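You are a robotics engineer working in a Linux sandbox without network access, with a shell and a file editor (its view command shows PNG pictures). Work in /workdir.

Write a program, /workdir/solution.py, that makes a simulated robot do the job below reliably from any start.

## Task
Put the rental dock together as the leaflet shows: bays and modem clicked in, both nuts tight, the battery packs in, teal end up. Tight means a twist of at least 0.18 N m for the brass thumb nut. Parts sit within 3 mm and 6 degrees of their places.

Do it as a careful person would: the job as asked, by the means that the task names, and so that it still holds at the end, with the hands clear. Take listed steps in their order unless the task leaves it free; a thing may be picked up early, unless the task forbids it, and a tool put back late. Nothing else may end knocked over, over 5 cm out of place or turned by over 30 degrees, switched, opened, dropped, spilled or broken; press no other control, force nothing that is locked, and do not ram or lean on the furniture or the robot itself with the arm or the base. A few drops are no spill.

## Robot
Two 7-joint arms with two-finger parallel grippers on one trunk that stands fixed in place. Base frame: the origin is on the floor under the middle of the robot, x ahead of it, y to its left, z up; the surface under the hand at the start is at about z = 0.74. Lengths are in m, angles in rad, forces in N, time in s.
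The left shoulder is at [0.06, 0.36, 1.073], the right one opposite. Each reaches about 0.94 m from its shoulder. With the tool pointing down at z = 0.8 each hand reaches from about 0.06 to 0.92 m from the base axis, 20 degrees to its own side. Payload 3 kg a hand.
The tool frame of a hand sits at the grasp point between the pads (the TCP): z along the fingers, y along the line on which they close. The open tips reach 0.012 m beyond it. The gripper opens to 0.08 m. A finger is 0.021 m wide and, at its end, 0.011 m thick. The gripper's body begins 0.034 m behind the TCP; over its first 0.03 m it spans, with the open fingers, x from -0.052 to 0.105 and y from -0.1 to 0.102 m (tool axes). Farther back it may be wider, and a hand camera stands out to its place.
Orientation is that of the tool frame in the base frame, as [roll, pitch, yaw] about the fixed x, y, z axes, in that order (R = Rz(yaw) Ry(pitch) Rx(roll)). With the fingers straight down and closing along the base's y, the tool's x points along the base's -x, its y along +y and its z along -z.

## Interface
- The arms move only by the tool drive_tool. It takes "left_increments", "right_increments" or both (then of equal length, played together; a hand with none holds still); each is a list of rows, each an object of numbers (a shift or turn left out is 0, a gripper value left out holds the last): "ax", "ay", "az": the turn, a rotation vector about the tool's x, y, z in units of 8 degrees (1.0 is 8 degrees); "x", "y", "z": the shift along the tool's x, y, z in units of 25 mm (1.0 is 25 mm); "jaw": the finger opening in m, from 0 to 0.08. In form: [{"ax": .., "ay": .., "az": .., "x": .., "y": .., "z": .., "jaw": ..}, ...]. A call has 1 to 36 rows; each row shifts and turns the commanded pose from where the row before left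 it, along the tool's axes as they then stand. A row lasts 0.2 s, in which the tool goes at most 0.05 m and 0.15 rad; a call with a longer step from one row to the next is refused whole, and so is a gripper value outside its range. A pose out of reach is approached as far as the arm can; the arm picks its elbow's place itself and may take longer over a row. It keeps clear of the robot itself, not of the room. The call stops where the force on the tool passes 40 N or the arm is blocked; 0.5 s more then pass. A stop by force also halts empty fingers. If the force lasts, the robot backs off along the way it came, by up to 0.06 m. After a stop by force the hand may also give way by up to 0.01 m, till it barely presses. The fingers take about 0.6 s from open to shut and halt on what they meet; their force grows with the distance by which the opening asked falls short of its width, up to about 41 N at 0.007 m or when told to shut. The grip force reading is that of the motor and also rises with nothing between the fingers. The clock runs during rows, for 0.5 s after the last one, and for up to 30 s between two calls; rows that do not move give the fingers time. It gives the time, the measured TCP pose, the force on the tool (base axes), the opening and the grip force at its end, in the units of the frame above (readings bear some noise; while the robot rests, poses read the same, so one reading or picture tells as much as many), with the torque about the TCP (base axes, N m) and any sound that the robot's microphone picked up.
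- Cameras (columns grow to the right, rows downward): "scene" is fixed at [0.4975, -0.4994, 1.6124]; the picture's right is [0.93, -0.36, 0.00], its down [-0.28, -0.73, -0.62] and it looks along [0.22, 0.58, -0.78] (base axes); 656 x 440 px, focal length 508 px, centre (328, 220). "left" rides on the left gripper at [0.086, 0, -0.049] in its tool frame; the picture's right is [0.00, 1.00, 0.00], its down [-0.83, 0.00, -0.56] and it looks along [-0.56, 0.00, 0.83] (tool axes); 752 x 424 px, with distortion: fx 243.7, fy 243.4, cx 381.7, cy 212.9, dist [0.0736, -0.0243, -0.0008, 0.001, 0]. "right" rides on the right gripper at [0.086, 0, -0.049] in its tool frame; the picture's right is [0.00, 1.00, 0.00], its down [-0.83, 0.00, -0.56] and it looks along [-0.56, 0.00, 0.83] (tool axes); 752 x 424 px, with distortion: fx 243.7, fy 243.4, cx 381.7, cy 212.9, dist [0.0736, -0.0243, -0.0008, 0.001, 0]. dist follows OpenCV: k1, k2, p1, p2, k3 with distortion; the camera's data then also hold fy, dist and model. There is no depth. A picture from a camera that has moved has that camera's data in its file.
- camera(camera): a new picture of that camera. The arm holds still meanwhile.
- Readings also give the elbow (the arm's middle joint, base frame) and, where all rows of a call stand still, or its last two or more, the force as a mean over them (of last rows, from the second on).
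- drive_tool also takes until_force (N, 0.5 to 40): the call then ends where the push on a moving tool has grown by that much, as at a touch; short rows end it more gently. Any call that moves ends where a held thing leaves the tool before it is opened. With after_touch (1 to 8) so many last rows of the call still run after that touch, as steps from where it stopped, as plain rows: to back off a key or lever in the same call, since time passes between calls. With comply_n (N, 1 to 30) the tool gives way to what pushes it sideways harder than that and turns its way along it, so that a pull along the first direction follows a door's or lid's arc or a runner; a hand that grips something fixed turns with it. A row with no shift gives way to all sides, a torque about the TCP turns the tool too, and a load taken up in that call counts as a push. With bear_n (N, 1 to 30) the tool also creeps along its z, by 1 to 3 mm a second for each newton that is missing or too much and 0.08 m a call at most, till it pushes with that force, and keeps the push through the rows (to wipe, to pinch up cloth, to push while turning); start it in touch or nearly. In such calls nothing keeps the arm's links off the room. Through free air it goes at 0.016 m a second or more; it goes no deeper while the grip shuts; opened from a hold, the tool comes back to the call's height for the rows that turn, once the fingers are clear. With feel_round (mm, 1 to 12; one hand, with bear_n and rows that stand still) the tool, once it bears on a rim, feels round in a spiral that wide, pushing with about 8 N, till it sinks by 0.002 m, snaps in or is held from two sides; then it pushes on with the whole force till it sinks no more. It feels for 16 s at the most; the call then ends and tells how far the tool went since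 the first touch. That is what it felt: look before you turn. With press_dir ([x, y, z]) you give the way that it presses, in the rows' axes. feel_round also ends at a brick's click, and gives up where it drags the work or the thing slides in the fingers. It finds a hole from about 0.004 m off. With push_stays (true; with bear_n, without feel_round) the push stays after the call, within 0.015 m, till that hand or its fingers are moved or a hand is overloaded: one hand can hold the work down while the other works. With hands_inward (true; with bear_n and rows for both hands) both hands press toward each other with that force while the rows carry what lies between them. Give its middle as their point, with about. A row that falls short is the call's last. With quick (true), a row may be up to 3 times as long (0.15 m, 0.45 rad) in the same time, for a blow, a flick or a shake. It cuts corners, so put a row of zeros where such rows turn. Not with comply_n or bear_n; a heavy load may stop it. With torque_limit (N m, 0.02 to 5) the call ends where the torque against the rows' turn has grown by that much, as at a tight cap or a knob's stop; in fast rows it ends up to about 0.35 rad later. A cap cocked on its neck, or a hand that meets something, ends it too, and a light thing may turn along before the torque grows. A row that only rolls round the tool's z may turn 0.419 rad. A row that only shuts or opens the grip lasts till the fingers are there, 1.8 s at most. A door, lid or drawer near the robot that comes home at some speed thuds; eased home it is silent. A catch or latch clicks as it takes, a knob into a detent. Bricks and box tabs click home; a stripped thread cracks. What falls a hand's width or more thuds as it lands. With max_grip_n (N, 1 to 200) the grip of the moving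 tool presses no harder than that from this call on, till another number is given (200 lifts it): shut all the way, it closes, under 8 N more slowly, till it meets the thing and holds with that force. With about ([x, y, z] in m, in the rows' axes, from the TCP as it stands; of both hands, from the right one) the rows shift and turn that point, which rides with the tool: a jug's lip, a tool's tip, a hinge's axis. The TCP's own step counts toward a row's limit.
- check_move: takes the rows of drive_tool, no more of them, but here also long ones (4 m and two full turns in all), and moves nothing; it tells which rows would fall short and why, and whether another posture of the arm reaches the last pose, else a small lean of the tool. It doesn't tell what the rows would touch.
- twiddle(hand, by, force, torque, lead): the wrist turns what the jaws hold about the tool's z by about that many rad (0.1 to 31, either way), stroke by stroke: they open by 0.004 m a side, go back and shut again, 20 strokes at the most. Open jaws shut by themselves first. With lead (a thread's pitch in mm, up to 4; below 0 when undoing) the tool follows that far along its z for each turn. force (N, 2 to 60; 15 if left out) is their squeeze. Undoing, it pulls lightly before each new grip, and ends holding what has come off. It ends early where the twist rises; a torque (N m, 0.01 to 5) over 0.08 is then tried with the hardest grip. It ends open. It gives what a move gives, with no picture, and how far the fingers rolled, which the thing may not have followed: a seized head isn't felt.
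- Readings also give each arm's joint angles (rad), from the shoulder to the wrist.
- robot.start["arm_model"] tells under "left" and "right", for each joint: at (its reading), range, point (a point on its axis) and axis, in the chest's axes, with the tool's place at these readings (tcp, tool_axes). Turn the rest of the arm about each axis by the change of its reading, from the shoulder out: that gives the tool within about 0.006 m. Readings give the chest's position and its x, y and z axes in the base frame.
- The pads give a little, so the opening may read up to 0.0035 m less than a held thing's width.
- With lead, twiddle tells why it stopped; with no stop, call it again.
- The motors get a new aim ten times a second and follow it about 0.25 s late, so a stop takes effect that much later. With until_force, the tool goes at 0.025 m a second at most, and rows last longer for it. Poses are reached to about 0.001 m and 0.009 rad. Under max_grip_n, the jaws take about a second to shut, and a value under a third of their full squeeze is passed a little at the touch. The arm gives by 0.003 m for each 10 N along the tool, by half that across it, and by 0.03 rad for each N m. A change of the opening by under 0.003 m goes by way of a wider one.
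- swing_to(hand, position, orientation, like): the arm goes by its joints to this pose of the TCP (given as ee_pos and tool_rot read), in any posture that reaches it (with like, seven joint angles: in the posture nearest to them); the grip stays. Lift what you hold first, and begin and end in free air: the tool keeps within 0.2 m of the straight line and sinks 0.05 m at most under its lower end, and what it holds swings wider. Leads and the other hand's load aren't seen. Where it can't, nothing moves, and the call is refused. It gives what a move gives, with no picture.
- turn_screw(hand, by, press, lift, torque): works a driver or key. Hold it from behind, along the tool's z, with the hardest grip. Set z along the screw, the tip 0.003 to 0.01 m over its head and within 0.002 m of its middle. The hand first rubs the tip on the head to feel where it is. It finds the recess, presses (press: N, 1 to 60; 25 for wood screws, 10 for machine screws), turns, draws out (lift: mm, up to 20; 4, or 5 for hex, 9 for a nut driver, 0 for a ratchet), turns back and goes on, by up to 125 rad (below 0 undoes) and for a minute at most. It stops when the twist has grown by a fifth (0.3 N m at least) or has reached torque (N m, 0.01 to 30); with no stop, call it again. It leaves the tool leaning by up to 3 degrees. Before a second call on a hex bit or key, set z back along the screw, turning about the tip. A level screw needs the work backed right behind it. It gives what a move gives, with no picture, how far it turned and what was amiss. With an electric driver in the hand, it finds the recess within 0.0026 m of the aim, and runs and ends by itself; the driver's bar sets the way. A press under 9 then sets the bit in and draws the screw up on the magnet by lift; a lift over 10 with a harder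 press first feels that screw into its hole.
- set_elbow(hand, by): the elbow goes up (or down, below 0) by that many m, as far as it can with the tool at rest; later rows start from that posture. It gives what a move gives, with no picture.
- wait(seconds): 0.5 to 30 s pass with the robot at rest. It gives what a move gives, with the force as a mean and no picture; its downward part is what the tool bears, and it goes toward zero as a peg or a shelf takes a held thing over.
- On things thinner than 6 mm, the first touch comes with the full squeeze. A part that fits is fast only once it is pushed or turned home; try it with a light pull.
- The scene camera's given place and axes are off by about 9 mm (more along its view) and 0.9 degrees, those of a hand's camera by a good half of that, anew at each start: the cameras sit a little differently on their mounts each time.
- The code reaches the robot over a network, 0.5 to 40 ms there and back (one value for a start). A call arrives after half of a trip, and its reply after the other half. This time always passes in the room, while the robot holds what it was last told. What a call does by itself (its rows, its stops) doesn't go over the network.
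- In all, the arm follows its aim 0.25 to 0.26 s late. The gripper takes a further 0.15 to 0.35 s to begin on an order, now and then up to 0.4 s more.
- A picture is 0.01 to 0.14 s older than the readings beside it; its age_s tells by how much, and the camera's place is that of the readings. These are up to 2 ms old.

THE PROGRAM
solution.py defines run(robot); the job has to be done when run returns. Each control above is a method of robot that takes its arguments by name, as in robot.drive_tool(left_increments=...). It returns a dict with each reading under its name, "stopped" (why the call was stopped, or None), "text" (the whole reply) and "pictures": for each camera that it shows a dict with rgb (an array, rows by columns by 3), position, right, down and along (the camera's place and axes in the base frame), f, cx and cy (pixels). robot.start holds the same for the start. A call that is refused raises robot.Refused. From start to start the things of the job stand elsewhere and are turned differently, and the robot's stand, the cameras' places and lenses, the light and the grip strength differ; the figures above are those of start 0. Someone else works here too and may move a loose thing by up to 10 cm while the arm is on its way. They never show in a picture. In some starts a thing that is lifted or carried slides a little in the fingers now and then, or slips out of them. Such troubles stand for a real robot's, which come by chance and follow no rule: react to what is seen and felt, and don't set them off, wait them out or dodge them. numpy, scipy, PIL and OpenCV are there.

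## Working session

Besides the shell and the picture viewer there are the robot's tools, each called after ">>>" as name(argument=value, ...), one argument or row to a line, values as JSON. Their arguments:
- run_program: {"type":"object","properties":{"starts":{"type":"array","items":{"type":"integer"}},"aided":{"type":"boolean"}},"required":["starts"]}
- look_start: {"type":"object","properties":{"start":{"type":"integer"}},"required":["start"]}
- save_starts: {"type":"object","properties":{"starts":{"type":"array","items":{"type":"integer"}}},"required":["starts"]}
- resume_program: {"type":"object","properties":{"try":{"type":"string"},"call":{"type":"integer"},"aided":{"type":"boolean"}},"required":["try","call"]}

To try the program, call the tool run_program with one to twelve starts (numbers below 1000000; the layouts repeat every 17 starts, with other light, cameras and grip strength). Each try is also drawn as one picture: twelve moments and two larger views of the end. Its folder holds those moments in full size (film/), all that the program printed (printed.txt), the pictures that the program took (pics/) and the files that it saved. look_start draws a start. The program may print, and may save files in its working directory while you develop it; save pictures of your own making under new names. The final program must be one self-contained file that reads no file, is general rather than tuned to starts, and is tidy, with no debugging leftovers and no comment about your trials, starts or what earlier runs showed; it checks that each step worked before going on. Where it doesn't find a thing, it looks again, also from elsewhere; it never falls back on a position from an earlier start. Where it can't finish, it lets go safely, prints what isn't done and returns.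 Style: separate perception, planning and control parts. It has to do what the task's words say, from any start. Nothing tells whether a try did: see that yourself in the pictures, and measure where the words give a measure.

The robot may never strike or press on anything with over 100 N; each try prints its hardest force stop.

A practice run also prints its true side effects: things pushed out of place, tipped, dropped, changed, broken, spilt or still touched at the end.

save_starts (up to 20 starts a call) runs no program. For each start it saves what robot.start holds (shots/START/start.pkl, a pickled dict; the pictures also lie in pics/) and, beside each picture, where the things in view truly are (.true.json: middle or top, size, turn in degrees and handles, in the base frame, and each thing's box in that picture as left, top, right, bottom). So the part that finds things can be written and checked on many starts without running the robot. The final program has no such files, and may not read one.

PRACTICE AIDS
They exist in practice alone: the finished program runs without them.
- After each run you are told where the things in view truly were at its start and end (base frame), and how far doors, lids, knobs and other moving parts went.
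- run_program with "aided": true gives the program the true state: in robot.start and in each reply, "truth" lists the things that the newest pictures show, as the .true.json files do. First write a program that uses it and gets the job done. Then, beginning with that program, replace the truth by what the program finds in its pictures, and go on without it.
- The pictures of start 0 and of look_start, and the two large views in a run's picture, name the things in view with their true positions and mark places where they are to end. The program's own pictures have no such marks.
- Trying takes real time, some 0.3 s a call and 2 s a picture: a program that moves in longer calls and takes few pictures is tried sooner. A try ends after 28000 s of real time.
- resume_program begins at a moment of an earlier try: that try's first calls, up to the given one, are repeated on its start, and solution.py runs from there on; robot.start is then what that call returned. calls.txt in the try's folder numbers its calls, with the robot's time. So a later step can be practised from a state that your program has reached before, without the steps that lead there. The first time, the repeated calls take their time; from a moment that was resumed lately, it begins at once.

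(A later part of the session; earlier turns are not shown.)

```bash
cd /workdir && cat src/30_planning.py src/40_control.py
```

```text
# ======================================================================================
# Planning: which hand takes a part how, where it may rest on the way, and the paths.
# ======================================================================================

SHOULDERS = {"left": np.array([0.06, 0.36, 1.073]), "right": np.array([0.06, -0.36, 1.073])}
DOWN = np.diag([-1.0, 1, -1, 1])
PARKING = {side: shift([0.38, np.sign(shoulder[1]) * 0.5, 1.08]) @ DOWN for side, shoulder in SHOULDERS.items()}
YAW_RANGE = 2.86  # to either side of the wrist's middle
CAMERA_PLACE, CAMERA_AXIS = np.array([0.086, 0, -0.049]), np.array([-0.56, 0, 0.828])
HOVER = 0.09
STROKE_STEP = 0.14


def raised(pose, height):
    return shift(Z * height) @ pose


def backed_off(tool, distance):
    """A tool pose moved upward without moving along the line on which the fingers close."""
    return shift(unit(Z - tool[2, 1] * tool[:3, 1]) * distance) @ tool


def middle_yaw(side, positions):
    """The hand's yaw at which its last joint is in the middle of its range."""
    away = positions - SHOULDERS[side]
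    return np.arctan2(away[..., 1], away[..., 0]) - np.sign(SHOULDERS[side][1]) * np.pi / 4


def hand_yaw(side, poses):
    middle = middle_yaw(side, poses[..., :3, 3])
    yaw = np.arctan2(-poses[..., 1, 0] - poses[..., 0, 1], poses[..., 1, 1] - poses[..., 0, 0])
    return middle + wrap(yaw - middle)


def lean(poses):
    return np.arccos(np.clip(-poses[..., 2, 2], -1, 1))


def reach_left(side, poses):
    """How much farther the arm could stretch at these poses of its tool."""
    axis = poses[..., :3, 2]
    wrist = poses[..., :3, 3] - 0.207 * axis - SHOULDERS[side]
    along = dot(wrist, axis)
    return 0.719 - np.hypot(along, np.linalg.norm(wrist - along[..., None] * axis, axis=-1) - 0.088)


def strain(side, poses):
    """A cost of tool poses that grows with lean and near the arm's limits; infinite beyond them."""
    reach = np.minimum(reach_left(side, poses), reach_left(side, raised(poses, HOVER)))
    yaw = YAW_RANGE - abs(hand_yaw(side, poses) - middle_yaw(side, poses[..., :3, 3]))
    cost = lean(poses) ** 2 + 0.3 * np.maximum(1 - reach / 0.025, 0) ** 2 + 0.3 * np.maximum(1 - yaw / 0.5, 0) ** 2
    return np.where((reach > 0.003) & (yaw > 0.08), cost, np.inf)


def between(side, start, end, step, turn_step, ramp=1):
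    """Poses along a straight move that keeps the wrist in its range, slow at both ends for ramp rows."""
    first, last = (np.r_[pose[:3, 3], unit(np.cross(pose[:3, 2], Z)) * lean(pose), hand_yaw(side, pose)]
                   for pose in (start, end))
    change = last - first
    length = max(np.linalg.norm(change[:3]) / step, (np.linalg.norm(change[3:6]) + abs(change[6])) / turn_step)
    speeds = np.zeros(0)
    while speeds.sum() <= length:
        ranks = np.arange(1, len(speeds) + 2)
        speeds = np.minimum(np.minimum(ranks, ranks[::-1]) / ramp, 1)
    states = first + change * (np.cumsum(speeds) / speeds.sum())[:, None]
    return [shift(state[:3]) @ turn(state[3:6]) @ turn(Z * state[6]) @ DOWN for state in states]


def surface(shape, spacing):
    """Points all over the faces of a shape's solids."""
    points = []
    for low, high in zip(shape.lows, shape.highs):
        grid = np.array(list(product(*(np.linspace(a, b, 2 + int((b - a) / spacing)) for a, b in zip(low, high)))))
        points.extend(grid[((grid == low) | (grid == high)).any(1)])
    return np.array(points)


BALL_POINTS = BALL_RADIUS * unit(surface(Shape(box("hand", ORIGIN, (20, 20), -10, 10)), 2 * MM))
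HAND_POINTS = np.vstack([surface(HAND, 9 * MM), *(middle + BALL_POINTS for middle in HAND_BALLS)])
FINGER_POINTS = surface(finger_shape(2 * MM), 4 * MM)


def finger_points(opening):
    return FINGER_POINTS + np.sign(FINGER_POINTS) * Y * (opening / 2 - MM)


class Terrain:
    """The height of the work over each square millimetre, also widened by two safety margins."""

    CORNER, CELLS = np.array([0.25, -0.8]), np.array([1000, 1600])

    def __init__(self, things):
        self.exact = np.zeros(self.CELLS[::-1], np.float32)
        patches = [thing.points[thing.shape.edges.solid == solid]
                   for thing in things for solid in set(thing.shape.edges.solid)]
        for patch in sorted(patches, key=lambda patch: patch[:, 2].max()):
            cv2.fillConvexPoly(self.exact, cv2.convexHull(self._cells(patch)), patch[:, 2].max())
        self.narrow, self.wide = (cv2.dilate(self.exact, cv2.getStructuringElement(cv2.MORPH_ELLIPSE, (size, size)))
                                  for size in (5, 13))

    @classmethod
    def of(cls, world, without=None):
        return cls([*world.around(without), Thing(LEAFLET, world.board.pose)])

    def _cells(self, points):
        return np.round((points[:, :2] - self.CORNER) / MM).astype(np.int32)

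    def under(self, points, heights):
        column, row = np.clip(self._cells(points), 0, self.CELLS - 1).T
        return heights[row, column]

    def gap(self, points, heights):
        return (points[:, 2] - self.under(points, heights)).min()

    def admits(self, tool, opening):
        """Whether the hand has room at a pose, and so on the way straight down to it."""
        return (self.gap(apply(tool, finger_points(opening)), self.narrow) > 0.4 * MM
                and self.gap(apply(tool, HAND_POINTS), self.wide) > 4 * MM)


# Where a part can be held: the axis along which the fingers close, the point between
# their tips, the width there, and a cost that puts the better holds first.
HOLDS = {
    BAY: [(Y, (0, 0, 44), 23.4, 0), (X, (0, 0, 44), 70.2, 0.5), (X, (0, 0, 33), 70.2, 0.6),
          (Y, (22, 0, 42), 23.4, 0.6), (Y, (-22, 0, 42), 23.4, 0.6)],
    MODEM: [(Y, (0, 0, 25), 30, 0), (X, (0, 0, 25), 14, 0.1), (Y, (0, 0, 20), 30, 0.3), (X, (0, 0, 20), 14, 0.4)],
    NUT: [(turn(Z * angle)[:3, 1], (0, 0, height), 26, cost)
          for angle in np.arange(12) * np.pi / 12 for height, cost in ((10.5, 0), (12.5, 0.25))],
    COVER: [(Y, (48.1, 0, 18), 71, 0)]
    + [(Y, (x, y, 3.5), 19.3, cost) for x, cost in ((6, 0.3), (-12, 0.7)) for y in (-22.5, 22.5)],
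    SIGN: [(Y, (0, 0, 101), 56, 0), (X, (0, 0, 101), 3.3, 0.3)],
    PACK: [(X, (0, 0, 110), 61.7, 0), (Y, (0, 0, 110), 14.6, 0.1)],
}
SEATING_LEAN = {BAY: 0.42, MODEM: 0.42, NUT: 1.3, COVER: 0.85, SIGN: 0.55, PACK: 0.55}
RESTING_LEAN = 1.1

PICK_GAP, RELEASE_GAP = 4 * MM, 2.5 * MM

# The tool's pose in a part's frame as it closes and as it holds: the two differ where there is
# room for the hand only askew, so that the closing fingers turn the part.
Grasp = namedtuple("Grasp", "closing holding width opening cost")
Transfer = namedtuple("Transfer", "side thing grasp goal")


def opening_for(width, gap):
    return min(width + 2 * gap, WIDEST)


@lru_cache(None)
def grasps_of(part):
    """Grasps from every side round each hold."""
    grasps = []
    pitches = np.r_[np.arange(-8, 9) * 0.1, np.linspace(0.95, 2 * np.pi - 0.95, 24)]
    bites = ((6, 0), (3, 0.05), (9.3, 0.15))
    for (axis, anchor, width, cost), flip, pitch, (bite, extra) in product(HOLDS[part], (1, -1), pitches, bites):
        along = turn(axis * pitch)[:3, :3] @ -Z
        pose = shift((np.array(anchor) - along * bite) * MM)
        pose[:3, :3] = np.column_stack([np.cross(flip * axis, along), flip * axis, along])
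        for skew in (0, -0.2, 0.2, -0.4, 0.4) if part in (BAY, MODEM) and abs(pitch) < 0.9 else (0,):
            opening = opening_for((width + 21 * abs(np.sin(skew))) / np.cos(skew) * MM, PICK_GAP)
            grasps.append(Grasp(turn(Z * skew) @ pose, pose, width * MM, opening, cost + extra + 2.5 * abs(skew)))
    return grasps


@lru_cache(None)
def fits_round(part, index):
    """Whether the open hand stays clear of the part that it is about to take."""
    grasp = grasps_of(part)[index]
    for points, margin in ((finger_points(grasp.opening), 1.5 * MM), (HAND_POINTS, 3 * MM)):
        points = apply(grasp.closing, points)
        points = points[((points > part.low - margin) & (points < part.high + margin)).all(1), None]
        inside = ((points > part.lows - margin) & (points < part.highs + margin)).all(2)
        radial = np.linalg.norm((points - (part.lows + part.highs) / 2)[..., :2], axis=2)
        if (inside & (~part.rounds | (radial < (part.highs - part.lows)[:, 0] / 2 + margin))).any():
            return False
    return True


def alike(part, pose):
    """The poses that are the same to a part as the one given."""
    count = 12 if part.round else 2 if part.half_turn else 1
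    return [pose @ turn(Z * 2 * np.pi * k / count) for k in range(count)]


class Picks:
    """The grasps with which a thing can be taken where it is; sides holds a cost for each hand."""

    def __init__(self, thing, terrain, sides):
        self.thing, self.terrain, self.sides = thing, terrain, list(sides)
        self.grasps = grasps_of(thing.shape)
        closing, self.holding, _, _, costs = map(np.array, zip(*self.grasps))
        self.poses = thing.pose @ closing
        slope = self.poses[:, 2, 1]
        costs = np.where((lean(self.poses) < RESTING_LEAN) & (abs(slope) < 0.5), costs + slope ** 2, np.inf)
        self.costs = np.array([costs + extra + 0.5 * strain(side, self.poses) for side, extra in sides.items()])
        self.checked = set()

    def _has_room(self, index):
        if index not in self.checked:
            self.checked.add(index)
            if not (self.terrain.admits(self.poses[index], self.grasps[index].opening)
                    and fits_round(self.thing.shape, index)):
                self.costs[:, index] = np.inf
        return np.isfinite(self.costs[:, index]).any()

    def transfers(self, goals, most_lean):
        """The ways to set the thing at one of the goals, each with its cost, best first."""
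        usable = np.flatnonzero(np.isfinite(self.costs).any(0))
        places = np.array(goals)[:, None] @ self.holding[usable]
        totals = np.array([np.where(lean(places) < most_lean, costs[usable] + strain(side, places), np.inf)
                           for side, costs in zip(self.sides, self.costs)])
        for flat in np.argsort(totals, axis=None)[:np.isfinite(totals).sum()]:
            side, goal, rank = np.unravel_index(flat, totals.shape)
            grasp = self.grasps[usable[rank]]
            if self._has_room(usable[rank]) and self.terrain.admits(places[goal, rank],
                                                                    opening_for(grasp.width, RELEASE_GAP)):
                yield totals[side, goal, rank], Transfer(self.sides[side], self.thing, grasp, goals[goal])


def resting_places(world, thing, terrain):
    """Poses in which a part can stand upright for a new grip, those with the most room first."""
    part, board = thing.shape, world.board
    if part in STANDS:
        return [board.pose @ place for place in STANDS[part]
                if not any(overlap(Thing(part, board.pose @ place), other) for other in world.loose
                           if other is not thing)]
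    bare, places = Terrain([board]), []
    footprint = surface(part.hull, 4 * MM)
    footprint = footprint[footprint[:, 2] == footprint[:, 2].min()]
    open_board = abs(terrain.exact - board.pose[2, 3]) < MM
    room = cv2.distanceTransform(open_board.astype(np.uint8), cv2.DIST_L2, 3) * MM
    for x, y, yaw in product(range(-80, 200, 20), range(-340, 341, 20), (0, np.pi / 2)):
        pose = board.pose @ at((x, y)) @ turn(Z * yaw)
        points = apply(pose, footprint)
        ground = bare.under(points, bare.exact)
        feet = footprint[ground > ground.max() - MM, :2]
        steady = (np.maximum(feet.min(0), -feet.max(0)) < -0.1 * part.hull.size[:2].min()).all()
        free = terrain.under(points, terrain.wide).max() < ground.max() + MM
        if steady and free and (part is COVER or open_board[tuple(terrain._cells(points).T[::-1])].all()):
            cost = np.linalg.norm(pose[:2, 3] - thing.pose[:2, 3]) + pose[0, 3]
            cost -= 4 * min(terrain.under(points, room).min(), 0.07)
            places.append((cost, raised(pose, ground.max() - pose[2, 3])))
    return [pose for _, pose in sorted(places, key=lambda place: place[0])]


def plans(world, step, sides):
    """Transfers that bring a part to a step's place; after them, those that bring one to a better start."""
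    part = step.part
    goals = alike(part, world.goal(step))
    choices = [Picks(thing, Terrain.of(world, thing), sides) for thing in world.loose if thing.shape is part]
    direct = merge(*(picks.transfers(goals, SEATING_LEAN[part]) for picks in choices), key=lambda option: option[0])
    for _, transfer in islice(direct, 30):
        yield transfer, True
    for picks in choices:
        options = []
        for place in resting_places(world, picks.thing, picks.terrain)[:60]:
            rests = [place, place @ turn(Z * np.pi)] if part is COVER else alike(part, place)
            for first, transfer in islice(picks.transfers(rests, RESTING_LEAN), 1):
                onward = Picks(Thing(part, transfer.goal), picks.terrain, sides).transfers(goals, SEATING_LEAN[part])
                second, _ = next(onward, (100 + len(options), None))
                if abs(transfer.goal - picks.thing.pose).max() > 5 * MM:
                    options.append((first + second + 0.03 * len(options), transfer))
            if len(options) == 12:
                break
        for _, transfer in sorted(options, key=lambda option: option[0]):
            yield transfer, False


def route(side, start, end, terrain, load=()):
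    """The corners of the lowest safe way between two tool poses: up, across and down."""
    points = np.vstack([HAND_POINTS[::3], finger_points(WIDEST)[::5], finger_points(0)[::5], *load])
    floor = BOARD_LEVEL + 0.065
    for height in np.arange(min(start[2, 3], end[2, 3]), 1.2, 0.01):
        first, last = (raised(pose, max(height - pose[2, 3], 0)) for pose in (start, end))
        swept = (apply(pose, points) for pose in [first, *between(side, first, last, 0.012, 0.08)])
        if all(cloud[:, 2].min() > floor and terrain.gap(cloud, terrain.wide) > 0.012 for cloud in swept):
            return [first, last, end]
    return None


def viewpoint(side, target, yaw, slant, distance):
    """A tool pose, high above all parts, whose camera looks at a target from as near as the arm reaches."""
    rotation = turn(Z * yaw) @ turn(Y * (0.595 - slant)) @ DOWN
    pose = shift(target - apply(rotation, CAMERA_PLACE + CAMERA_AXIS * distance)) @ rotation
    pose = raised(pose, max(BOARD_LEVEL + 0.17 - apply(pose, HAND_POINTS)[:, 2].min(), 0.925 - pose[2, 3], 0))
    homeward = unit((SHOULDERS[side] - pose[:3, 3]) * (1, 1, 0))
    while reach_left(side, pose) < 0.02:
        pose = shift(homeward * 0.01) @ pose
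    return pose


def strokes(terrain, seat, opening):
    """The ways to turn a nut on its seat, best first: each a hand and its poses through one clockwise stroke."""
    options, head = [], seat[:3, 3] + Z * 10.5 * MM
    for side, pitch in product(SHOULDERS, (0, -0.3, 0.3)):
        grip = turn(Y * pitch) @ DOWN @ shift(Z * -6 * MM)
        yaws = middle_yaw(side, head) + np.arange(YAW_RANGE - 0.3, 0.3 - YAW_RANGE, -STROKE_STEP)
        poses = np.array([shift(head) @ turn(Z * yaw) @ grip for yaw in yaws])
        free = (reach_left(side, poses) > 0.015) & [terrain.admits(pose, opening) for pose in poses]
        for ok, run in groupby(zip(poses, free), key=lambda pair: pair[1]):
            run = np.array([pose for pose, _ in run])
            spare = max(len(run) - 17, 0) // 2
            run = run[spare:len(run) - spare]
            if ok and len(run) > 3:
                merit = len(run) * STROKE_STEP - 1.5 * abs(pitch) + min(reach_left(side, run).min(), 0.1)
                options.append((merit, side, run))
    return [option[1:] for option in sorted(options, key=lambda option: -option[0])]

# ======================================================================================
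# Control: the arms.
# ======================================================================================

NUT_OPENING, NUT_TWIST = 0.034, 0.35


class Trouble(Exception):
    """Something did not go as planned; place, if known, is where to look for what has changed."""

    def __init__(self, message, place=None):
        super().__init__(message)
        self.place = place


def rows_through(start, poses):
    """The rows of drive_tool that lead the tool from a pose through the others."""
    rows = []
    for before, after in zip([start, *poses], poses):
        step = np.r_[(inverse(before) @ after)[:3, 3] / 0.025, rotation_between(before, after) / np.radians(8)]
        rows.append(dict(zip(("x", "y", "z", "ax", "ay", "az"), map(float, step))))
    return rows


class Link:
    """The robot with its newest readings, and the number of clicks that it has heard."""

    def __init__(self, robot):
        self.robot, self.readings, self.clicks = robot, robot.start, 0

    def call(self, control, **arguments):
        try:
            self.readings = getattr(self.robot, control)(**arguments)
        except self.robot.Refused as refusal:
            raise Trouble(f"the robot refused {control}: {refusal}") from refusal
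        self.clicks += any("snap" in line for line in self.readings["text"].splitlines() if "heard" in line)
        return self.readings


class Arm:
    """One arm. While it carries a thing, hold is the thing's pose in the tool frame."""

    MOST_ROWS = 36

    def __init__(self, link, side):
        self.link, self.side, self.camera = link, side, Camera()
        self.load = self.hold = self.held_width = None

    def reading(self, name):
        return np.array(self.link.readings[f"{self.side}_{name}"])

    @property
    def pose(self):
        pose = shift(self.reading("ee_pos"))
        pose[:3, :3] = Rotation.from_euler("xyz", self.reading("tool_rot")).as_matrix()
        return pose

    @property
    def opening(self):
        return float(self.reading("width"))

    def drive(self, rows, **options):
        """Plays rows; returns why they were stopped, if they were."""
        for first in range(0, len(rows), self.MOST_ROWS):
            reply = self.link.call("drive_tool", **{f"{self.side}_increments": rows[first:first + self.MOST_ROWS]},
                                   **options)
            self._mind_load()
            if reply["stopped"]:
                return reply["stopped"]
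        return None

    def _mind_load(self):
        if self.load:
            self.load.pose = self.pose @ self.hold
            if self.opening < self.held_width / 2:
                raise Trouble(f"the {self.load.shape.name} slipped out of the fingers", self.load.middle)

    def _path(self, corners, step, turn_step, ramp):
        return [pose for start, end in zip([self.pose, *corners], corners) if not np.allclose(start, end)
                for pose in between(self.side, start, end, step, turn_step, ramp)]

    def can_follow(self, corners):
        rows = rows_through(self.pose, self._path(corners, 0.3, 1.0, 1))
        try:
            reply = self.link.robot.check_move(**{f"{self.side}_increments": rows})
        except self.link.robot.Refused:
            return False
        return "every row is in reach" in reply["text"]

    def glide(self, *corners, step=0.04):
        """Moves through free air in straight lines."""
        stopped = self.drive(rows_through(self.pose, self._path(corners, step, 0.14, 3)))
        if stopped or np.linalg.norm((self.pose - corners[-1])[:3, 3]) > 0.012:
            raise Trouble(f"the {self.side} arm did not get where it was sent ({stopped})")

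    def align(self, pose, point=(0, 0, 0), tolerance=0.25 * MM):
        """Comes to a pose in free air so that a point of the tool frame is exactly in its place."""
        for _ in range(4):
            miss = apply(pose, point) - apply(self.pose, point)
            angle = np.linalg.norm(rotation_between(self.pose, pose))
            if np.linalg.norm(miss[:2]) < tolerance and abs(miss[2]) < MM and angle < 0.012:
                return
            self.glide(pose, step=0.015)

    def feel(self, pose, force, step=MM):
        """Moves to a pose unless the push grows by force on the way; returns whether it did."""
        return bool(self.drive(rows_through(self.pose, self._path([pose], step, 0.02, 1)), until_force=force))

    def feel_round(self, force):
        """Searches in a small spiral for the opening under the held part, and presses it in."""
        self.drive([{}] * 2, bear_n=force, feel_round=4, press_dir=(-self.pose[2, :3]).tolist())

    def grip(self, opening):
        self.drive([{"jaw": float(opening)}])

    def take(self, thing, grasp):
        """Shuts the fingers on a thing that lies between them."""
        self.grip(0)
        self.link.call("wait", seconds=0.5)
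        if not max(grasp.width - 4.5 * MM, 0.3 * MM) < self.opening < grasp.width + 1.5 * MM:
            raise Trouble(f"the fingers did not close well on the {thing.shape.name}", thing.middle)
        self.load, self.hold, self.held_width = thing, inverse(grasp.holding), self.opening

    def release(self, width):
        """Lets go of a thing of that width in two stages, so as not to jolt it."""
        self.load = None
        for gap in (0.4 * MM, RELEASE_GAP):
            self.grip(opening_for(width, gap))

    @property
    def twist(self):
        """The torque with which something resists a clockwise turn about the vertical."""
        return self.reading("ft_torque")[2]

    def screw(self, stroke, height):
        """Turns the nut between the open fingers down its thread, stroke by stroke; returns the twist reached."""
        back, seated = [], False
        for _ in range(int(1.6 * THREAD_LENGTH / THREAD_LEAD / STROKE_STEP / (len(stroke) - 1)) + 2):
            self.drive(back + [{"jaw": 0.0}])
            poses = [raised(pose, max(height - THREAD_LEAD * STROKE_STEP * k, 0)) for k, pose in enumerate(stroke)]
            if not seated:
                seated = bool(self.drive(rows_through(self.pose, poses[1:]), torque_limit=0.1))
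            while seated and self.twist < NUT_TWIST and hand_yaw(self.side, self.pose) > hand_yaw(self.side, poses[-1]):
                axis = shift(apply(poses[0], Z * 6 * MM))
                self.drive(rows_through(self.pose, [axis @ turn(Z * -0.05) @ inverse(axis) @ self.pose]))
            if self.twist >= NUT_TWIST:
                break
            turned = hand_yaw(self.side, poses[0]) - hand_yaw(self.side, self.pose)
            height, seated = max(height - THREAD_LEAD * turned, 0), False
            passed = [raised(pose, height) for pose in stroke[:max(int(turned / STROKE_STEP + 0.7), 1)]]
            back = [{"jaw": NUT_OPENING}] + rows_through(self.pose, passed[::-1])
        return self.twist

    def view(self, picture):
        return View(picture, self.camera, [Thing(finger_shape(self.opening, 1.5), self.pose)])

    def look(self):
        """A picture, taken once the arm has come to rest."""
        for _ in range(4):
            before = self.pose
            self.link.call("wait", seconds=0.5)
            if abs(self.pose - before)[:3, 3].max() < 0.35 * MM and abs(self.pose - before).max() < 0.003:
                break
        self._mind_load()
        return self.view(self.link.robot.camera(camera=self.side)["pictures"][self.side])
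```

```bash
cd /workdir && cat src/50_job.py dev/hook.py mk.py dev/brief.py dev/x1.py
```

```text
# ======================================================================================
# The job.
# ======================================================================================

# Views as (target's place and height in millimetres from the case, the hand's yaw, the camera's slant).
# Yaws are those of the left hand; the right hand mirrors them.
RING = [((23, 19, 30), 0.7, 0.3), ((30, 0, 30), 0, 0.75), ((19, -23, 30), -0.9, 0.2),
        ((0, -30, 30), -1.6, 0.65), ((-26, -15, 30), -2.6, 0.45)]
ZONES = {
    "left": [((80, 300, 10), -1.3, 0.5), ((-60, 120, 10), -0.5, 0.15), ((190, 220, 10), 0, 0.6),
             ((30, 280, 10), 0.6, 0.45)],
    "right": [((200, 0, 10), -1.3, 0.5), ((-70, -60, 10), -0.3, 0.15), ((70, -250, 50), 0.5, 0.5)],
}
CLOSE_UPS = [(0.5, 0.25), (-0.7, 0.5), (-2.0, 0.35)]
ATTEMPTS = 8


class Job:
    def __init__(self, robot):
        self.link, self.world = Link(robot), World()
        self.arms = {side: Arm(self.link, side) for side in SHOULDERS}
        self.done = []

    # ---- Getting about -----------------------------------------------------------------

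    def is_parked(self, side):
        return abs(self.arms[side].pose - PARKING[side]).max() < 0.03

    def park(self, side):
        if not self.is_parked(side):
            self.travel(self.arms[side], PARKING[side])

    def use(self, side):
        """That arm, with the other one out of its way."""
        self.park("left" if side == "right" else "right")
        return self.arms[side]

    def way(self, arm, start, end, load=None, hold=None):
        if not self.world.board:
            return [end]
        points = [apply(hold, load.shape.corners)] if load else []
        corners = route(arm.side, start, end, Terrain.of(self.world, load), points)
        if corners is None:
            raise Trouble(f"there is no free way for the {arm.side} arm")
        return corners

    def travel(self, arm, pose):
        arm.glide(*self.way(arm, arm.pose, pose, arm.load, arm.hold))

    # ---- Looking -----------------------------------------------------------------------

    def look_from(self, side, sights):
        """Pictures of (target, yaw, slant) sights by one hand, leaving out those that it cannot reach."""
        arm, views = self.use(side), []
        arm.grip(WIDEST)
        for target, yaw, slant in sights:
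            yaw *= np.sign(SHOULDERS[side][1])
            corners = self.way(arm, arm.pose, viewpoint(side, np.array(target), yaw, slant, 0.23))
            if arm.can_follow(corners):
                arm.glide(*corners)
                views.append(arm.look())
        return views

    def on_board(self, sights):
        return [(apply(self.world.board.pose, np.array(place) * MM), yaw, slant) for place, yaw, slant in sights]

    def find_case(self, attempt):
        world = self.world
        views = [] if attempt else [arm.view(self.link.robot.start["pictures"][side])
                                    for side, arm in self.arms.items()]
        for side, y in (("left", 0.12 - 0.06 * attempt), ("right", -0.12)):
            views += self.look_from(side, [((0.68, y, 0.86), -0.5 * attempt, 0.35)])
            if world.spot_case(views):
                return views
        raise Trouble("the case is nowhere to be seen")

    def survey(self):
        """Finds the case, calibrates the hand cameras on it and finds all parts."""
        for attempt in range(3):
            wide, ring = self.find_case(attempt), []
            for side in SHOULDERS:
                ring += self.look_from(side, self.on_board(RING))
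                wide += self.look_from(side, self.on_board(ZONES[side]))
            if self.world.calibrate(ring, wide):
                self.world.expect_in_stands()
                self.world.take_stock(wide + ring[1::2])
                return
        raise Trouble("the pictures of the case do not fit together")

    def hunt(self, place=None):
        """Looks closely at a place, and then all over the board, until nothing is missing."""
        world, views = self.world, []
        rounds = [(side, self.on_board(ZONES[side] + RING[::2])) for side in SHOULDERS]
        if place is not None:
            side = min(SHOULDERS, key=lambda side: np.linalg.norm(place - SHOULDERS[side]))
            rounds.insert(0, (side, [(np.r_[place[:2], BOARD_LEVEL], *angles) for angles in CLOSE_UPS]))
        for side, sights in rounds:
            views += self.look_from(side, sights)
            world.follow(world.case, views)
            world.take_stock(views)
            if not world.missing():
                return

    def check_load(self, arm):
        """Sees how the part sits in the fingers; returns the picture."""
        views = [arm.look()]
        if not self.world.follow(arm.load, views, GRIPPED, arm.pose):
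            raise Trouble(f"the {arm.load.shape.name} is not seen where it should be in the hand", arm.load.middle)
        arm.hold = inverse(arm.pose) @ arm.load.pose
        return views

    def check_dock(self, views):
        if not self.world.follow(self.world.case, views):
            raise Trouble("the dock is not where it was", self.world.case.middle)

    # ---- Handling ----------------------------------------------------------------------

    def choose(self, step):
        """The best transfer toward a step that the arm can carry out, and whether it ends in the dock."""
        sides = {side: 0.1 * self.is_parked(side) for side in SHOULDERS}
        for transfer, direct in plans(self.world, step, sides):
            side, thing, grasp, goal = transfer
            arm, pick, place = self.use(side), thing.pose @ grasp.closing, goal @ grasp.holding
            if arm.can_follow([*self.way(arm, arm.pose, raised(pick, HOVER)), pick,
                               *self.way(arm, pick, place, thing, inverse(grasp.holding))]):
                return transfer, direct
        raise Trouble(f"no hand can get at a {step.part.name}")

    def pick(self, arm, thing, grasp):
        world, planned, views = self.world, thing.pose, []
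        arm.grip(grasp.opening)
        self.travel(arm, raised(thing.pose @ grasp.closing, HOVER))
        for height in (0.025, 0.022):
            views.append(arm.look())
            if not world.follow(thing, views):
                world.loose.remove(thing)
            world.drop_absent(views[:1])
            pose = thing.pose @ grasp.closing
            if world.missing() or abs(thing.pose - planned)[:3, 3].max() > 6 * MM:
                raise Trouble(f"something has changed round the {thing.shape.name}", planned[:3, 3])
            arm.align(backed_off(pose, height), tolerance=0.8 * MM)
        if arm.feel(pose, 4, 2.5 * MM):
            if np.linalg.norm((arm.pose - pose)[:3, 3]) > 2.5 * MM:
                raise Trouble(f"the hand touched something on its way to the {thing.shape.name}", thing.middle)
            arm.glide(backed_off(arm.pose, 0.7 * MM))
        arm.take(thing, grasp)
        arm.glide(raised(arm.pose, 0.04), step=0.015)
        self.check_load(arm)

    def let_go(self, arm, width):
        arm.release(width)
        arm.glide(backed_off(arm.pose, 0.04), step=0.015)

    def set_down(self, arm, goal, width):
        """Stands the held part on the board or in its stand."""
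        self.travel(arm, raised(goal, 0.04) @ inverse(arm.hold))
        self.check_load(arm)
        arm.align(raised(goal, 0.035) @ inverse(arm.hold), arm.hold[:3, 3], 0.6 * MM)
        if not arm.feel(raised(goal, 5 * MM) @ inverse(arm.hold), 3, 3 * MM):
            arm.feel(raised(goal, -3 * MM) @ inverse(arm.hold), 2, 0.6 * MM)
        self.let_go(arm, width)

    def insert(self, arm, step, transfer):
        """Brings the held part to its place in the dock, presses it home if it is to click, and lets go."""
        world, thing, width = self.world, arm.load, transfer.grasp.width
        spin = inverse(world.goal(step)) @ transfer.goal

        def above(height):
            return raised(world.goal(step), height) @ spin @ inverse(arm.hold)

        def height():
            return thing.pose[2, 3] - world.goal(step)[2, 3]

        self.travel(arm, above(step.entry + 0.025))
        self.check_dock(self.check_load(arm))
        clicks = self.link.clicks
        for _ in range(3):
            arm.align(above(step.entry + 5 * MM), arm.hold[:3, 3], 0.6 * MM)
            self.check_dock(self.check_load(arm))
            arm.align(above(step.entry + 3 * MM), arm.hold[:3, 3])
            arm.feel(above(-3 * MM), 4)
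            for _ in range(2):
                if height() > step.inside:
                    arm.feel_round(max(step.push, 8))
            if step.push and height() < step.inside:
                arm.feel(raised(arm.pose, -0.015), step.push)
            if self.link.clicks > clicks if step.push else height() < step.inside:
                break
            arm.glide(raised(arm.pose, step.entry + 5 * MM - height()), step=0.01)
        else:
            raise Trouble(f"the {step.name} does not go in")
        self.let_go(arm, width)
        world.loose.remove(thing)
        world.built[step.name] = thing

    def inspect(self, arm, step):
        """Fits a part just built in to a new picture; returns how far its top is aside and above its place."""
        world, thing = self.world, self.world.built[step.name]
        views = [arm.look()]
        self.check_dock(views)
        if not world.follow(thing, views, SEATED * (1, 1, 4 if step.part is NUT else 1, 1, 1, 1), thing.pose):
            del world.built[step.name]
            raise Trouble(f"the {step.name} is not seen in its place", thing.middle)
        top = thing.shape.high * Z
        miss = apply(thing.pose, top) - apply(world.goal(step), top)
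        return np.linalg.norm(miss[:2]), miss[2]

    def tighten(self, step):
        """Runs a nut that sits on its stud down and twists it tight."""
        world, nut = self.world, self.world.built[step.name]
        height = np.clip(nut.pose[2, 3] - world.goal(step)[2, 3], 0, THREAD_LENGTH)
        for side, stroke in strokes(Terrain.of(world, nut), world.goal(step), NUT_OPENING):
            arm = self.use(side)
            corners = self.way(arm, arm.pose, raised(stroke[0], height + 0.025))
            if arm.can_follow([*corners, *stroke[::4], stroke[-1]]):
                break
        else:
            raise Trouble(f"no hand can turn {step.name}")
        arm.grip(NUT_OPENING)
        arm.glide(*corners)
        seat = world.goal(step)
        self.check_dock([arm.look()])
        stroke = shift((world.goal(step) - seat)[:3, 3]) @ stroke
        arm.align(raised(stroke[0], height + 0.022))
        if arm.feel(raised(stroke[0], height), 5, 2.5 * MM):
            raise Trouble(f"the hand touched something on its way to {step.name}", nut.middle)
        twist = arm.screw(stroke, height)
        arm.grip(NUT_OPENING)
        arm.glide(raised(arm.pose, 0.04), step=0.015)
        nut.pose = world.goal(step)
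        if twist < NUT_TWIST or self.inspect(arm, step)[1] > 2 * MM:
            raise Trouble(f"{step.name} is not tight")

    # ---- The steps ---------------------------------------------------------------------

    def advance(self, step):
        """Works toward a step by one transfer; tells whether the step is done."""
        world = self.world
        if step.name not in world.built:
            if world.missing():
                self.hunt()
            transfer, direct = self.choose(step)
            arm = self.arms[transfer.side]
            self.pick(arm, transfer.thing, transfer.grasp)
            if not direct:
                self.set_down(arm, transfer.goal, transfer.grasp.width)
                return False
            self.insert(arm, step, transfer)
            self.inspect(arm, step)
        if step.part is NUT:
            self.tighten(step)
        return True

    def free_hands(self):
        """Puts down what a hand still holds and takes both hands up."""
        for arm in self.arms.values():
            if arm.load and arm.opening > arm.held_width / 2:
                terrain = Terrain.of(self.world, arm.load)
                for place in resting_places(self.world, arm.load, terrain):
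                    goal = min(alike(arm.load.shape, place), key=lambda goal: abs(goal - arm.load.pose).sum())
                    tool = goal @ inverse(arm.hold)
                    if np.isfinite(strain(arm.side, tool)) and terrain.admits(tool, opening_for(arm.opening, PICK_GAP)):
                        self.set_down(arm, goal, arm.held_width + 2 * MM)
                        break
            if arm.load:
                self.world.loose.remove(arm.load)
                arm.load = None
            if arm.pose[2, 3] < 0.92:
                arm.grip(opening_for(arm.opening, PICK_GAP))
                arm.glide(raised(arm.pose, 0.92 - arm.pose[2, 3]), step=0.015)

    def carry_out(self, step):
        """Works at a step until it is done, looking round anew after each trouble."""
        trouble = None
        for _ in range(ATTEMPTS):
            try:
                if trouble:
                    self.free_hands()
                    self.hunt(trouble.place)
                    trouble = None
                if self.advance(step):
                    return
            except Trouble as caught:
                print(f"{step.name}: {caught}")
                trouble = caught
        raise Trouble(f"the {step.name} could not be fitted")

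    def work(self):
        self.survey()
        for step in STEPS:
            self.carry_out(step)
            self.done.append(step)

    def leave(self):
        self.free_hands()
        for side in SHOULDERS:
            self.park(side)


def run(robot):
    job = Job(robot)
    for stage in (job.work, job.leave):
        try:
            stage()
        except Trouble as trouble:
            print(f"Stopped: {trouble}")
    undone = [step.name for step in STEPS if not any(step is done for done in job.done)]
    print("Not done: " + ", ".join(undone) if undone else "The dock is put together.")

# ---------------- dev hook ----------------
import pickle as _pk, time as _tm, traceback as _tb, base64 as _b64
_S=dict(calls=0,pics=0,truth=[],job=None,log=[],views={},follows=[],states=[],t0=_tm.time())
_SH={'case':CASE,'cover':COVER,'bay':BAY,'modem':MODEM,'nut':NUT,'sign':SIGN,'pack':PACK,'board':BOARD}
_NM={v:k for k,v in _SH.items()}
def _log(*a):
    j=_S['job']; _S['log'].append('%4d %5.0f '%(_S['calls'],j.link.readings['clock'] if j else 0)+' '.join(str(x) for x in a))
def _f(v,n=1): return '('+' '.join('%.*f'%(n,x) for x in v)+')'
def _err(t):
    nm={'modem':'plug'}.get(_NM[t.shape],_NM[t.shape]); c=[x for x in _S['truth'] if x['name'].endswith(nm)]
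    if not c: return ''
    x=min(c,key=lambda x:np.linalg.norm(np.array(x['centre'])-t.middle))
    dy=0 if t.shape.round else np.degrees(wrap(heading(t.pose)-np.radians(x['yaw']+90),np.pi if t.shape.half_turn else 2*np.pi))
    return 'err%s y%.0f tilt%.1f/%s'%(_f((t.middle-x['centre'])*1e3),dy,np.degrees(tilt(t.pose)),x['tilt'])
class _Robot:
    def __init__(s,r): s.r=r; s.start=r.start; s.Refused=r.Refused
    def __getattr__(s,n):
        def f(**k):
            try: rep=getattr(s.r,n)(**k)
            except s.r.Refused as e: _log('REFUSED',n,e); raise
            _S['calls']+=1
            if n=='camera': _S['pics']+=1; _S['truth']=rep.get('truth',[])
            elif n=='check_move':
                if 'every row is in' not in rep['text']: _log('check',rep['text'][:200])
            else:
                h='left' if 'left_increments' in k else 'right'; heard=[l for l in rep['text'].split('\n') if 'heard' in l]
                if 'feel_round' in k: _log('   FEEL',[l for l in rep['text'].split('\n') if not l.startswith(('left_','right_','chest','clock'))])
                if rep['stopped'] or heard or 'until_force' in k or 'bear_n' in k: _log('  ',n[:5],h[0],' '.join('%s=%s'%(a[:5],b) for a,b in k.items() if 'incr' not in a and a!='press_dir'),_f(rep[h+'_ee_pos'],4),'F',_f(rep[h+'_wrist_force']),'T%.2f'%rep[h+'_ft_torque'][2],'w',rep[h+'_width'],(rep['stopped'] or '')[:130].replace('stopped in ','').split(';')[0].replace(' (left hand)','').replace(' (right hand)','').replace('the force on the tool changed by as much as was asked','touch'),*heard)
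            return rep
        return f
def _wrap(cls,name,before=None,after=None):
    g=getattr(cls,name)
    def f(self,*a,**k):
        c=before(self,*a,**k) if before else None
        try: r=g(self,*a,**k)
        except Trouble as e:
            if not getattr(e,'seen',0): _log('TROUBLE in',name,e); e.seen=1
            raise
        if after: after(self,r,c,*a,**k)
        return r
    setattr(cls,name,f)
def _snap(w): return dict(board=w.board.pose,case=w.case.pose,loose=[(_NM[t.shape],t.pose) for t in w.loose],built={k:(_NM[t.shape],t.pose) for k,t in w.built.items()})
def _view(s,v,c,pic):
    v.id=len(_S['views']); v.tool=s.pose
    _S['views'][v.id]=dict(side=s.side,pic=_S['pics'],data={k:x for k,x in pic.items() if k!='rgb'},tool=s.pose,opening=s.opening,gain=s.camera.gain,truth=_S['truth'])
_wrap(Arm,'view',after=_view)
def _fb(w,t,views,spread=RESTING,frame=None): return dict(world=_snap(w),index=w.around().index(t),views=[v.id for v in views],spread=spread,frame=frame,before=t.pose,calls=_S['calls'])
def _fa(w,r,c,t,views,spread=RESTING,frame=None):
    c.update(ok=r,after=t.pose); _S['follows'].append(c); g=[t,*w.built.values()] if t is w.case else [t]
    a=agreement(g,views,[o for o in w.around() if o not in g]); m=t.shape.middle
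    _log('   follow#%d'%(len(_S['follows'])-1),_NM[t.shape],'held' if frame is not None else '','ok' if r else 'LOST','%.2f/%d'%(a[0]/max(a[1],1),a[1]),'d',_f((apply(t.pose,m)-apply(c['before'],m))*1e3),_f(np.degrees(rotation_between(c['before'],t.pose))),_err(t))
_wrap(World,'follow',_fb,_fa)
def _sa(w,r,c,views):
    _S['follows'].append(dict(stock=True,world=c[1],views=[v.id for v in views]))
    _log('stock#%d'%(len(_S['follows'])-1),len(views),'views %.0fs'%(_tm.time()-c[0]),'missing',[p.name for p in w.missing()])
    tr=_S['truth']; _S['truth']=[x for v in views for x in _S['views'][v.id]['truth']]
    for t in [w.case]+w.loose:
        if t not in c[2]: _log('      ',_NM[t.shape],_f(t.middle,3),'%.2f'%share([t],views,w.around(t)),_err(t))
    _S['truth']=tr
_wrap(World,'take_stock',lambda w,v:(_tm.time(),_snap(w),list(w.loose)),_sa)
_wrap(World,'spot_case',lambda *a:_tm.time(),lambda w,r,c,v:_log('spot',r,r and _err(w.case),'%.0fs'%(_tm.time()-c)))
_wrap(World,'calibrate',None,lambda w,r,c,v,v2:_log('calib',r,_err(w.case),_f([share([w.case],[x for x in v if x.camera is a.camera],[]) for a in _S['job'].arms.values()],2)))
def _adv(j,step,*a):
    _S['states'].append(dict(calls=_S['calls'],step=step.name,world=_snap(j.world),mounts={h:(a.camera.mount,a.camera.gain) for h,a in j.arms.items()},done=[s.name for s in j.done])); _log('==',step.name,'state',len(_S['states'])-1,'real %.0f'%(_tm.time()-_S['t0']))
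_wrap(Job,'advance',_adv)
def _ch(j,r,c,step):
    t,d=r; _log('plan',t.side,'direct' if d else 'RELAY to '+_f(t.goal[:3,3],3),'from',_f(t.thing.middle,3),'w%.0f o%.0f lean %.1f/%.1f yaw %.1f/%.1f'%(t.grasp.width*1e3,t.grasp.opening*1e3,lean(t.thing.pose@t.grasp.closing),lean(t.goal@t.grasp.holding),hand_yaw(t.side,t.thing.pose@t.grasp.closing),hand_yaw(t.side,t.goal@t.grasp.holding)),'cost %.2f %.0fs'%(t.grasp.cost,_tm.time()-c))
_wrap(Job,'choose',lambda *a:_tm.time(),_ch)
_wrap(Job,'inspect',None,lambda j,r,c,*a:_log('   inspect',_f(np.array(r)*1e3)))
_wrap(Arm,'take',None,lambda a,r,c,*x:_log('   took',a.opening,a.reading('grasp_force')))
_wrap(Arm,'screw',lambda a,s,h:_log('   screw',a.side,len(s),'lean %.1f h %.1f'%(lean(s[0]),h*1e3)),lambda a,r,c,*x:_log('   twist',r))
_wrap(Job,'hunt',lambda j,place=None:_log('hunt',place))
for _n in ('pick','insert','set_down','tighten','free_hands','survey','leave'): _wrap(Job,_n)
_wrap(Job,'__init__',None,lambda j,r,c,robot:_S.update(job=j))
def _restore(w,s):
    w.board=Thing(BOARD,s['board']); w.case=Thing(CASE,s['case']); w.loose=[Thing(_SH[n],p) for n,p in s['loose']]; w.built={k:Thing(_SH[n],p) for k,(n,p) in s['built'].items()}
_run=run
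_RESUME=None; _STOP=None
def run(robot):
    global STEPS
    if _RESUME:
        st=_pk.loads(_b64.b64decode(_RESUME)); STEPS=[s for s in STEPS if s.name not in st['done']]; _S['calls']=st['calls']
        def survey(j):
            _restore(j.world,st['world'])
            for h,a in j.arms.items(): a.camera.mount,a.camera.gain=st['mounts'][h]
        Job.survey=survey
    if _STOP: STEPS=STEPS[:[s.name for s in STEPS].index(_STOP)+1]
    try: _run(_Robot(robot))
    except Exception: _log(_tb.format_exc()); raise
    finally:
        _log('end real %.0f'%(_tm.time()-_S['t0']))
        open('dev.txt','w').write('\n'.join(_S['log'])+'\n')
        _pk.dump(dict(views=_S['views'],follows=_S['follows'],states=_S['states'],mounts={h:a.camera.mount for h,a in _S['job'].arms.items()}),open('dev.pkl','wb'))
import sys,glob,pickle,base64
# mk.py final | dev [stop=NAME] [resume=RUNDIR:STATE] [extra=FILE]
s=''.join(open(f).read() for f in sorted(glob.glob('/workdir/src/*.py')))
o=dict(a.split('=') for a in sys.argv[2:])
if sys.argv[1]=='dev':
    s+=open('/workdir/dev/hook.py').read()
    if 'stop' in o: s+='_STOP=%r\n'%o['stop']
    if 'resume' in o:
        d,k=o['resume'].split(':'); st=pickle.load(open(f'/workdir/runs/{d}/dev.pkl','rb'))['states'][int(k)]
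        s+='_RESUME=%r\n'%base64.b64encode(pickle.dumps(st)); print('resume at call',st['calls'],st['step'])
    if 'extra' in o: s+=open(o['extra']).read()
open('/workdir/solution.py','w').write(s); exec(compile(s,'solution.py','exec'),{})
# brief.py RUN [from to] : condensed log
import sys,re
L=open(f'/workdir/runs/{sys.argv[1]}/dev.txt').read().splitlines()
a,b=(int(sys.argv[2]),int(sys.argv[3])) if len(sys.argv)>2 else (0,10**9); full=len(sys.argv)>2
for l in L:
    l=re.sub(' +',' ',l).strip()
    try: n=int(l.split()[0])
    except: print(l); continue
    if not a<=n<=b: continue
    if not full:
        if 'follow#' in l:
            sh=float(re.search(r' (\d\.\d\d)/',l)[1]); e=re.search(r'err\(([^)]*)\)',l); d=re.search(r' d \(([^)]*)\)',l)
            em=max(abs(float(x)) for x in e[1].split()) if e else 0; dm=max(abs(float(x)) for x in d[1].split())
            if sh>0.52 and em<2.6 and dm<4 and 'LOST' not in l: continue
        elif re.search(r'drive . (until|bear|torq)',l) and 'heard' not in l or 'heard: snap' in l or ' took ' in l or ' screw ' in l or ' spot ' in l or ' plan ' in l and 'direct' in l or ' == ' in l: continue
        elif re.match(r'\d+ \d+ (case|cover|bay|nut|modem|pack|sign) \(',l):
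            e=re.search(r'err\(([^)]*)\)',l)
            if e and max(abs(float(x)) for x in e[1].split())<2 and float(l.split(') ')[1].split()[0])>0.65 and 'tilt0.0' in l: continue
        l=re.sub(r'FEEL .*touch: ','FEEL ',l)
    print(l[:170])
def _sg(arm,tag):
    v=arm.look(); j=_S['job']; t=[x for x in _S['truth'] if 'sign' in x['name']][0]; c=[x for x in _S['truth'] if 'cover' in x['name']][0]
    _log(tag,'tcp',_f(arm.pose[:3,3],4),'F',_f(arm.reading('wrist_force')),'w',arm.opening,'sign',t['centre'],t['tilt'],t['foot_top_z'],'cover',c['centre'])
def _lg(j,arm,width):
    _sg(arm,'held'); p=arm.pose; th=arm.load
    for d in (X,-X,Y,-Y):
        arm.glide(raised(p,1.5*MM),step=0.003); arm.feel(shift(d*0.008)@raised(p,1.5*MM),2,0.4*MM); _sg(arm,'push %s'%d)
    arm.glide(raised(p,1.5*MM),step=0.003); arm.align(raised(p,1.5*MM)); arm.feel(raised(p,-3*MM),2,0.4*MM); _sg(arm,'down')
    arm.load=None
    for gap in (0.4*MM,RELEASE_GAP):
        arm.grip(opening_for(width,gap)); _sg(arm,'open')
    arm.glide(backed_off(arm.pose,0.04),step=0.015); _sg(arm,'up'); arm.load=None
Job.let_go=_lg
_adv0=Job.advance
def _adv1(j,step):
    w=j.world
    if 'cover' not in w.built:
        c=[t for t in w.loose if t.shape is COVER][0]; w.loose.remove(c); w.built['cover']=c
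    return _adv0(j,step)
Job.advance=_adv1
STEPS=[s for s in STEPS if s.name=='sign']
```

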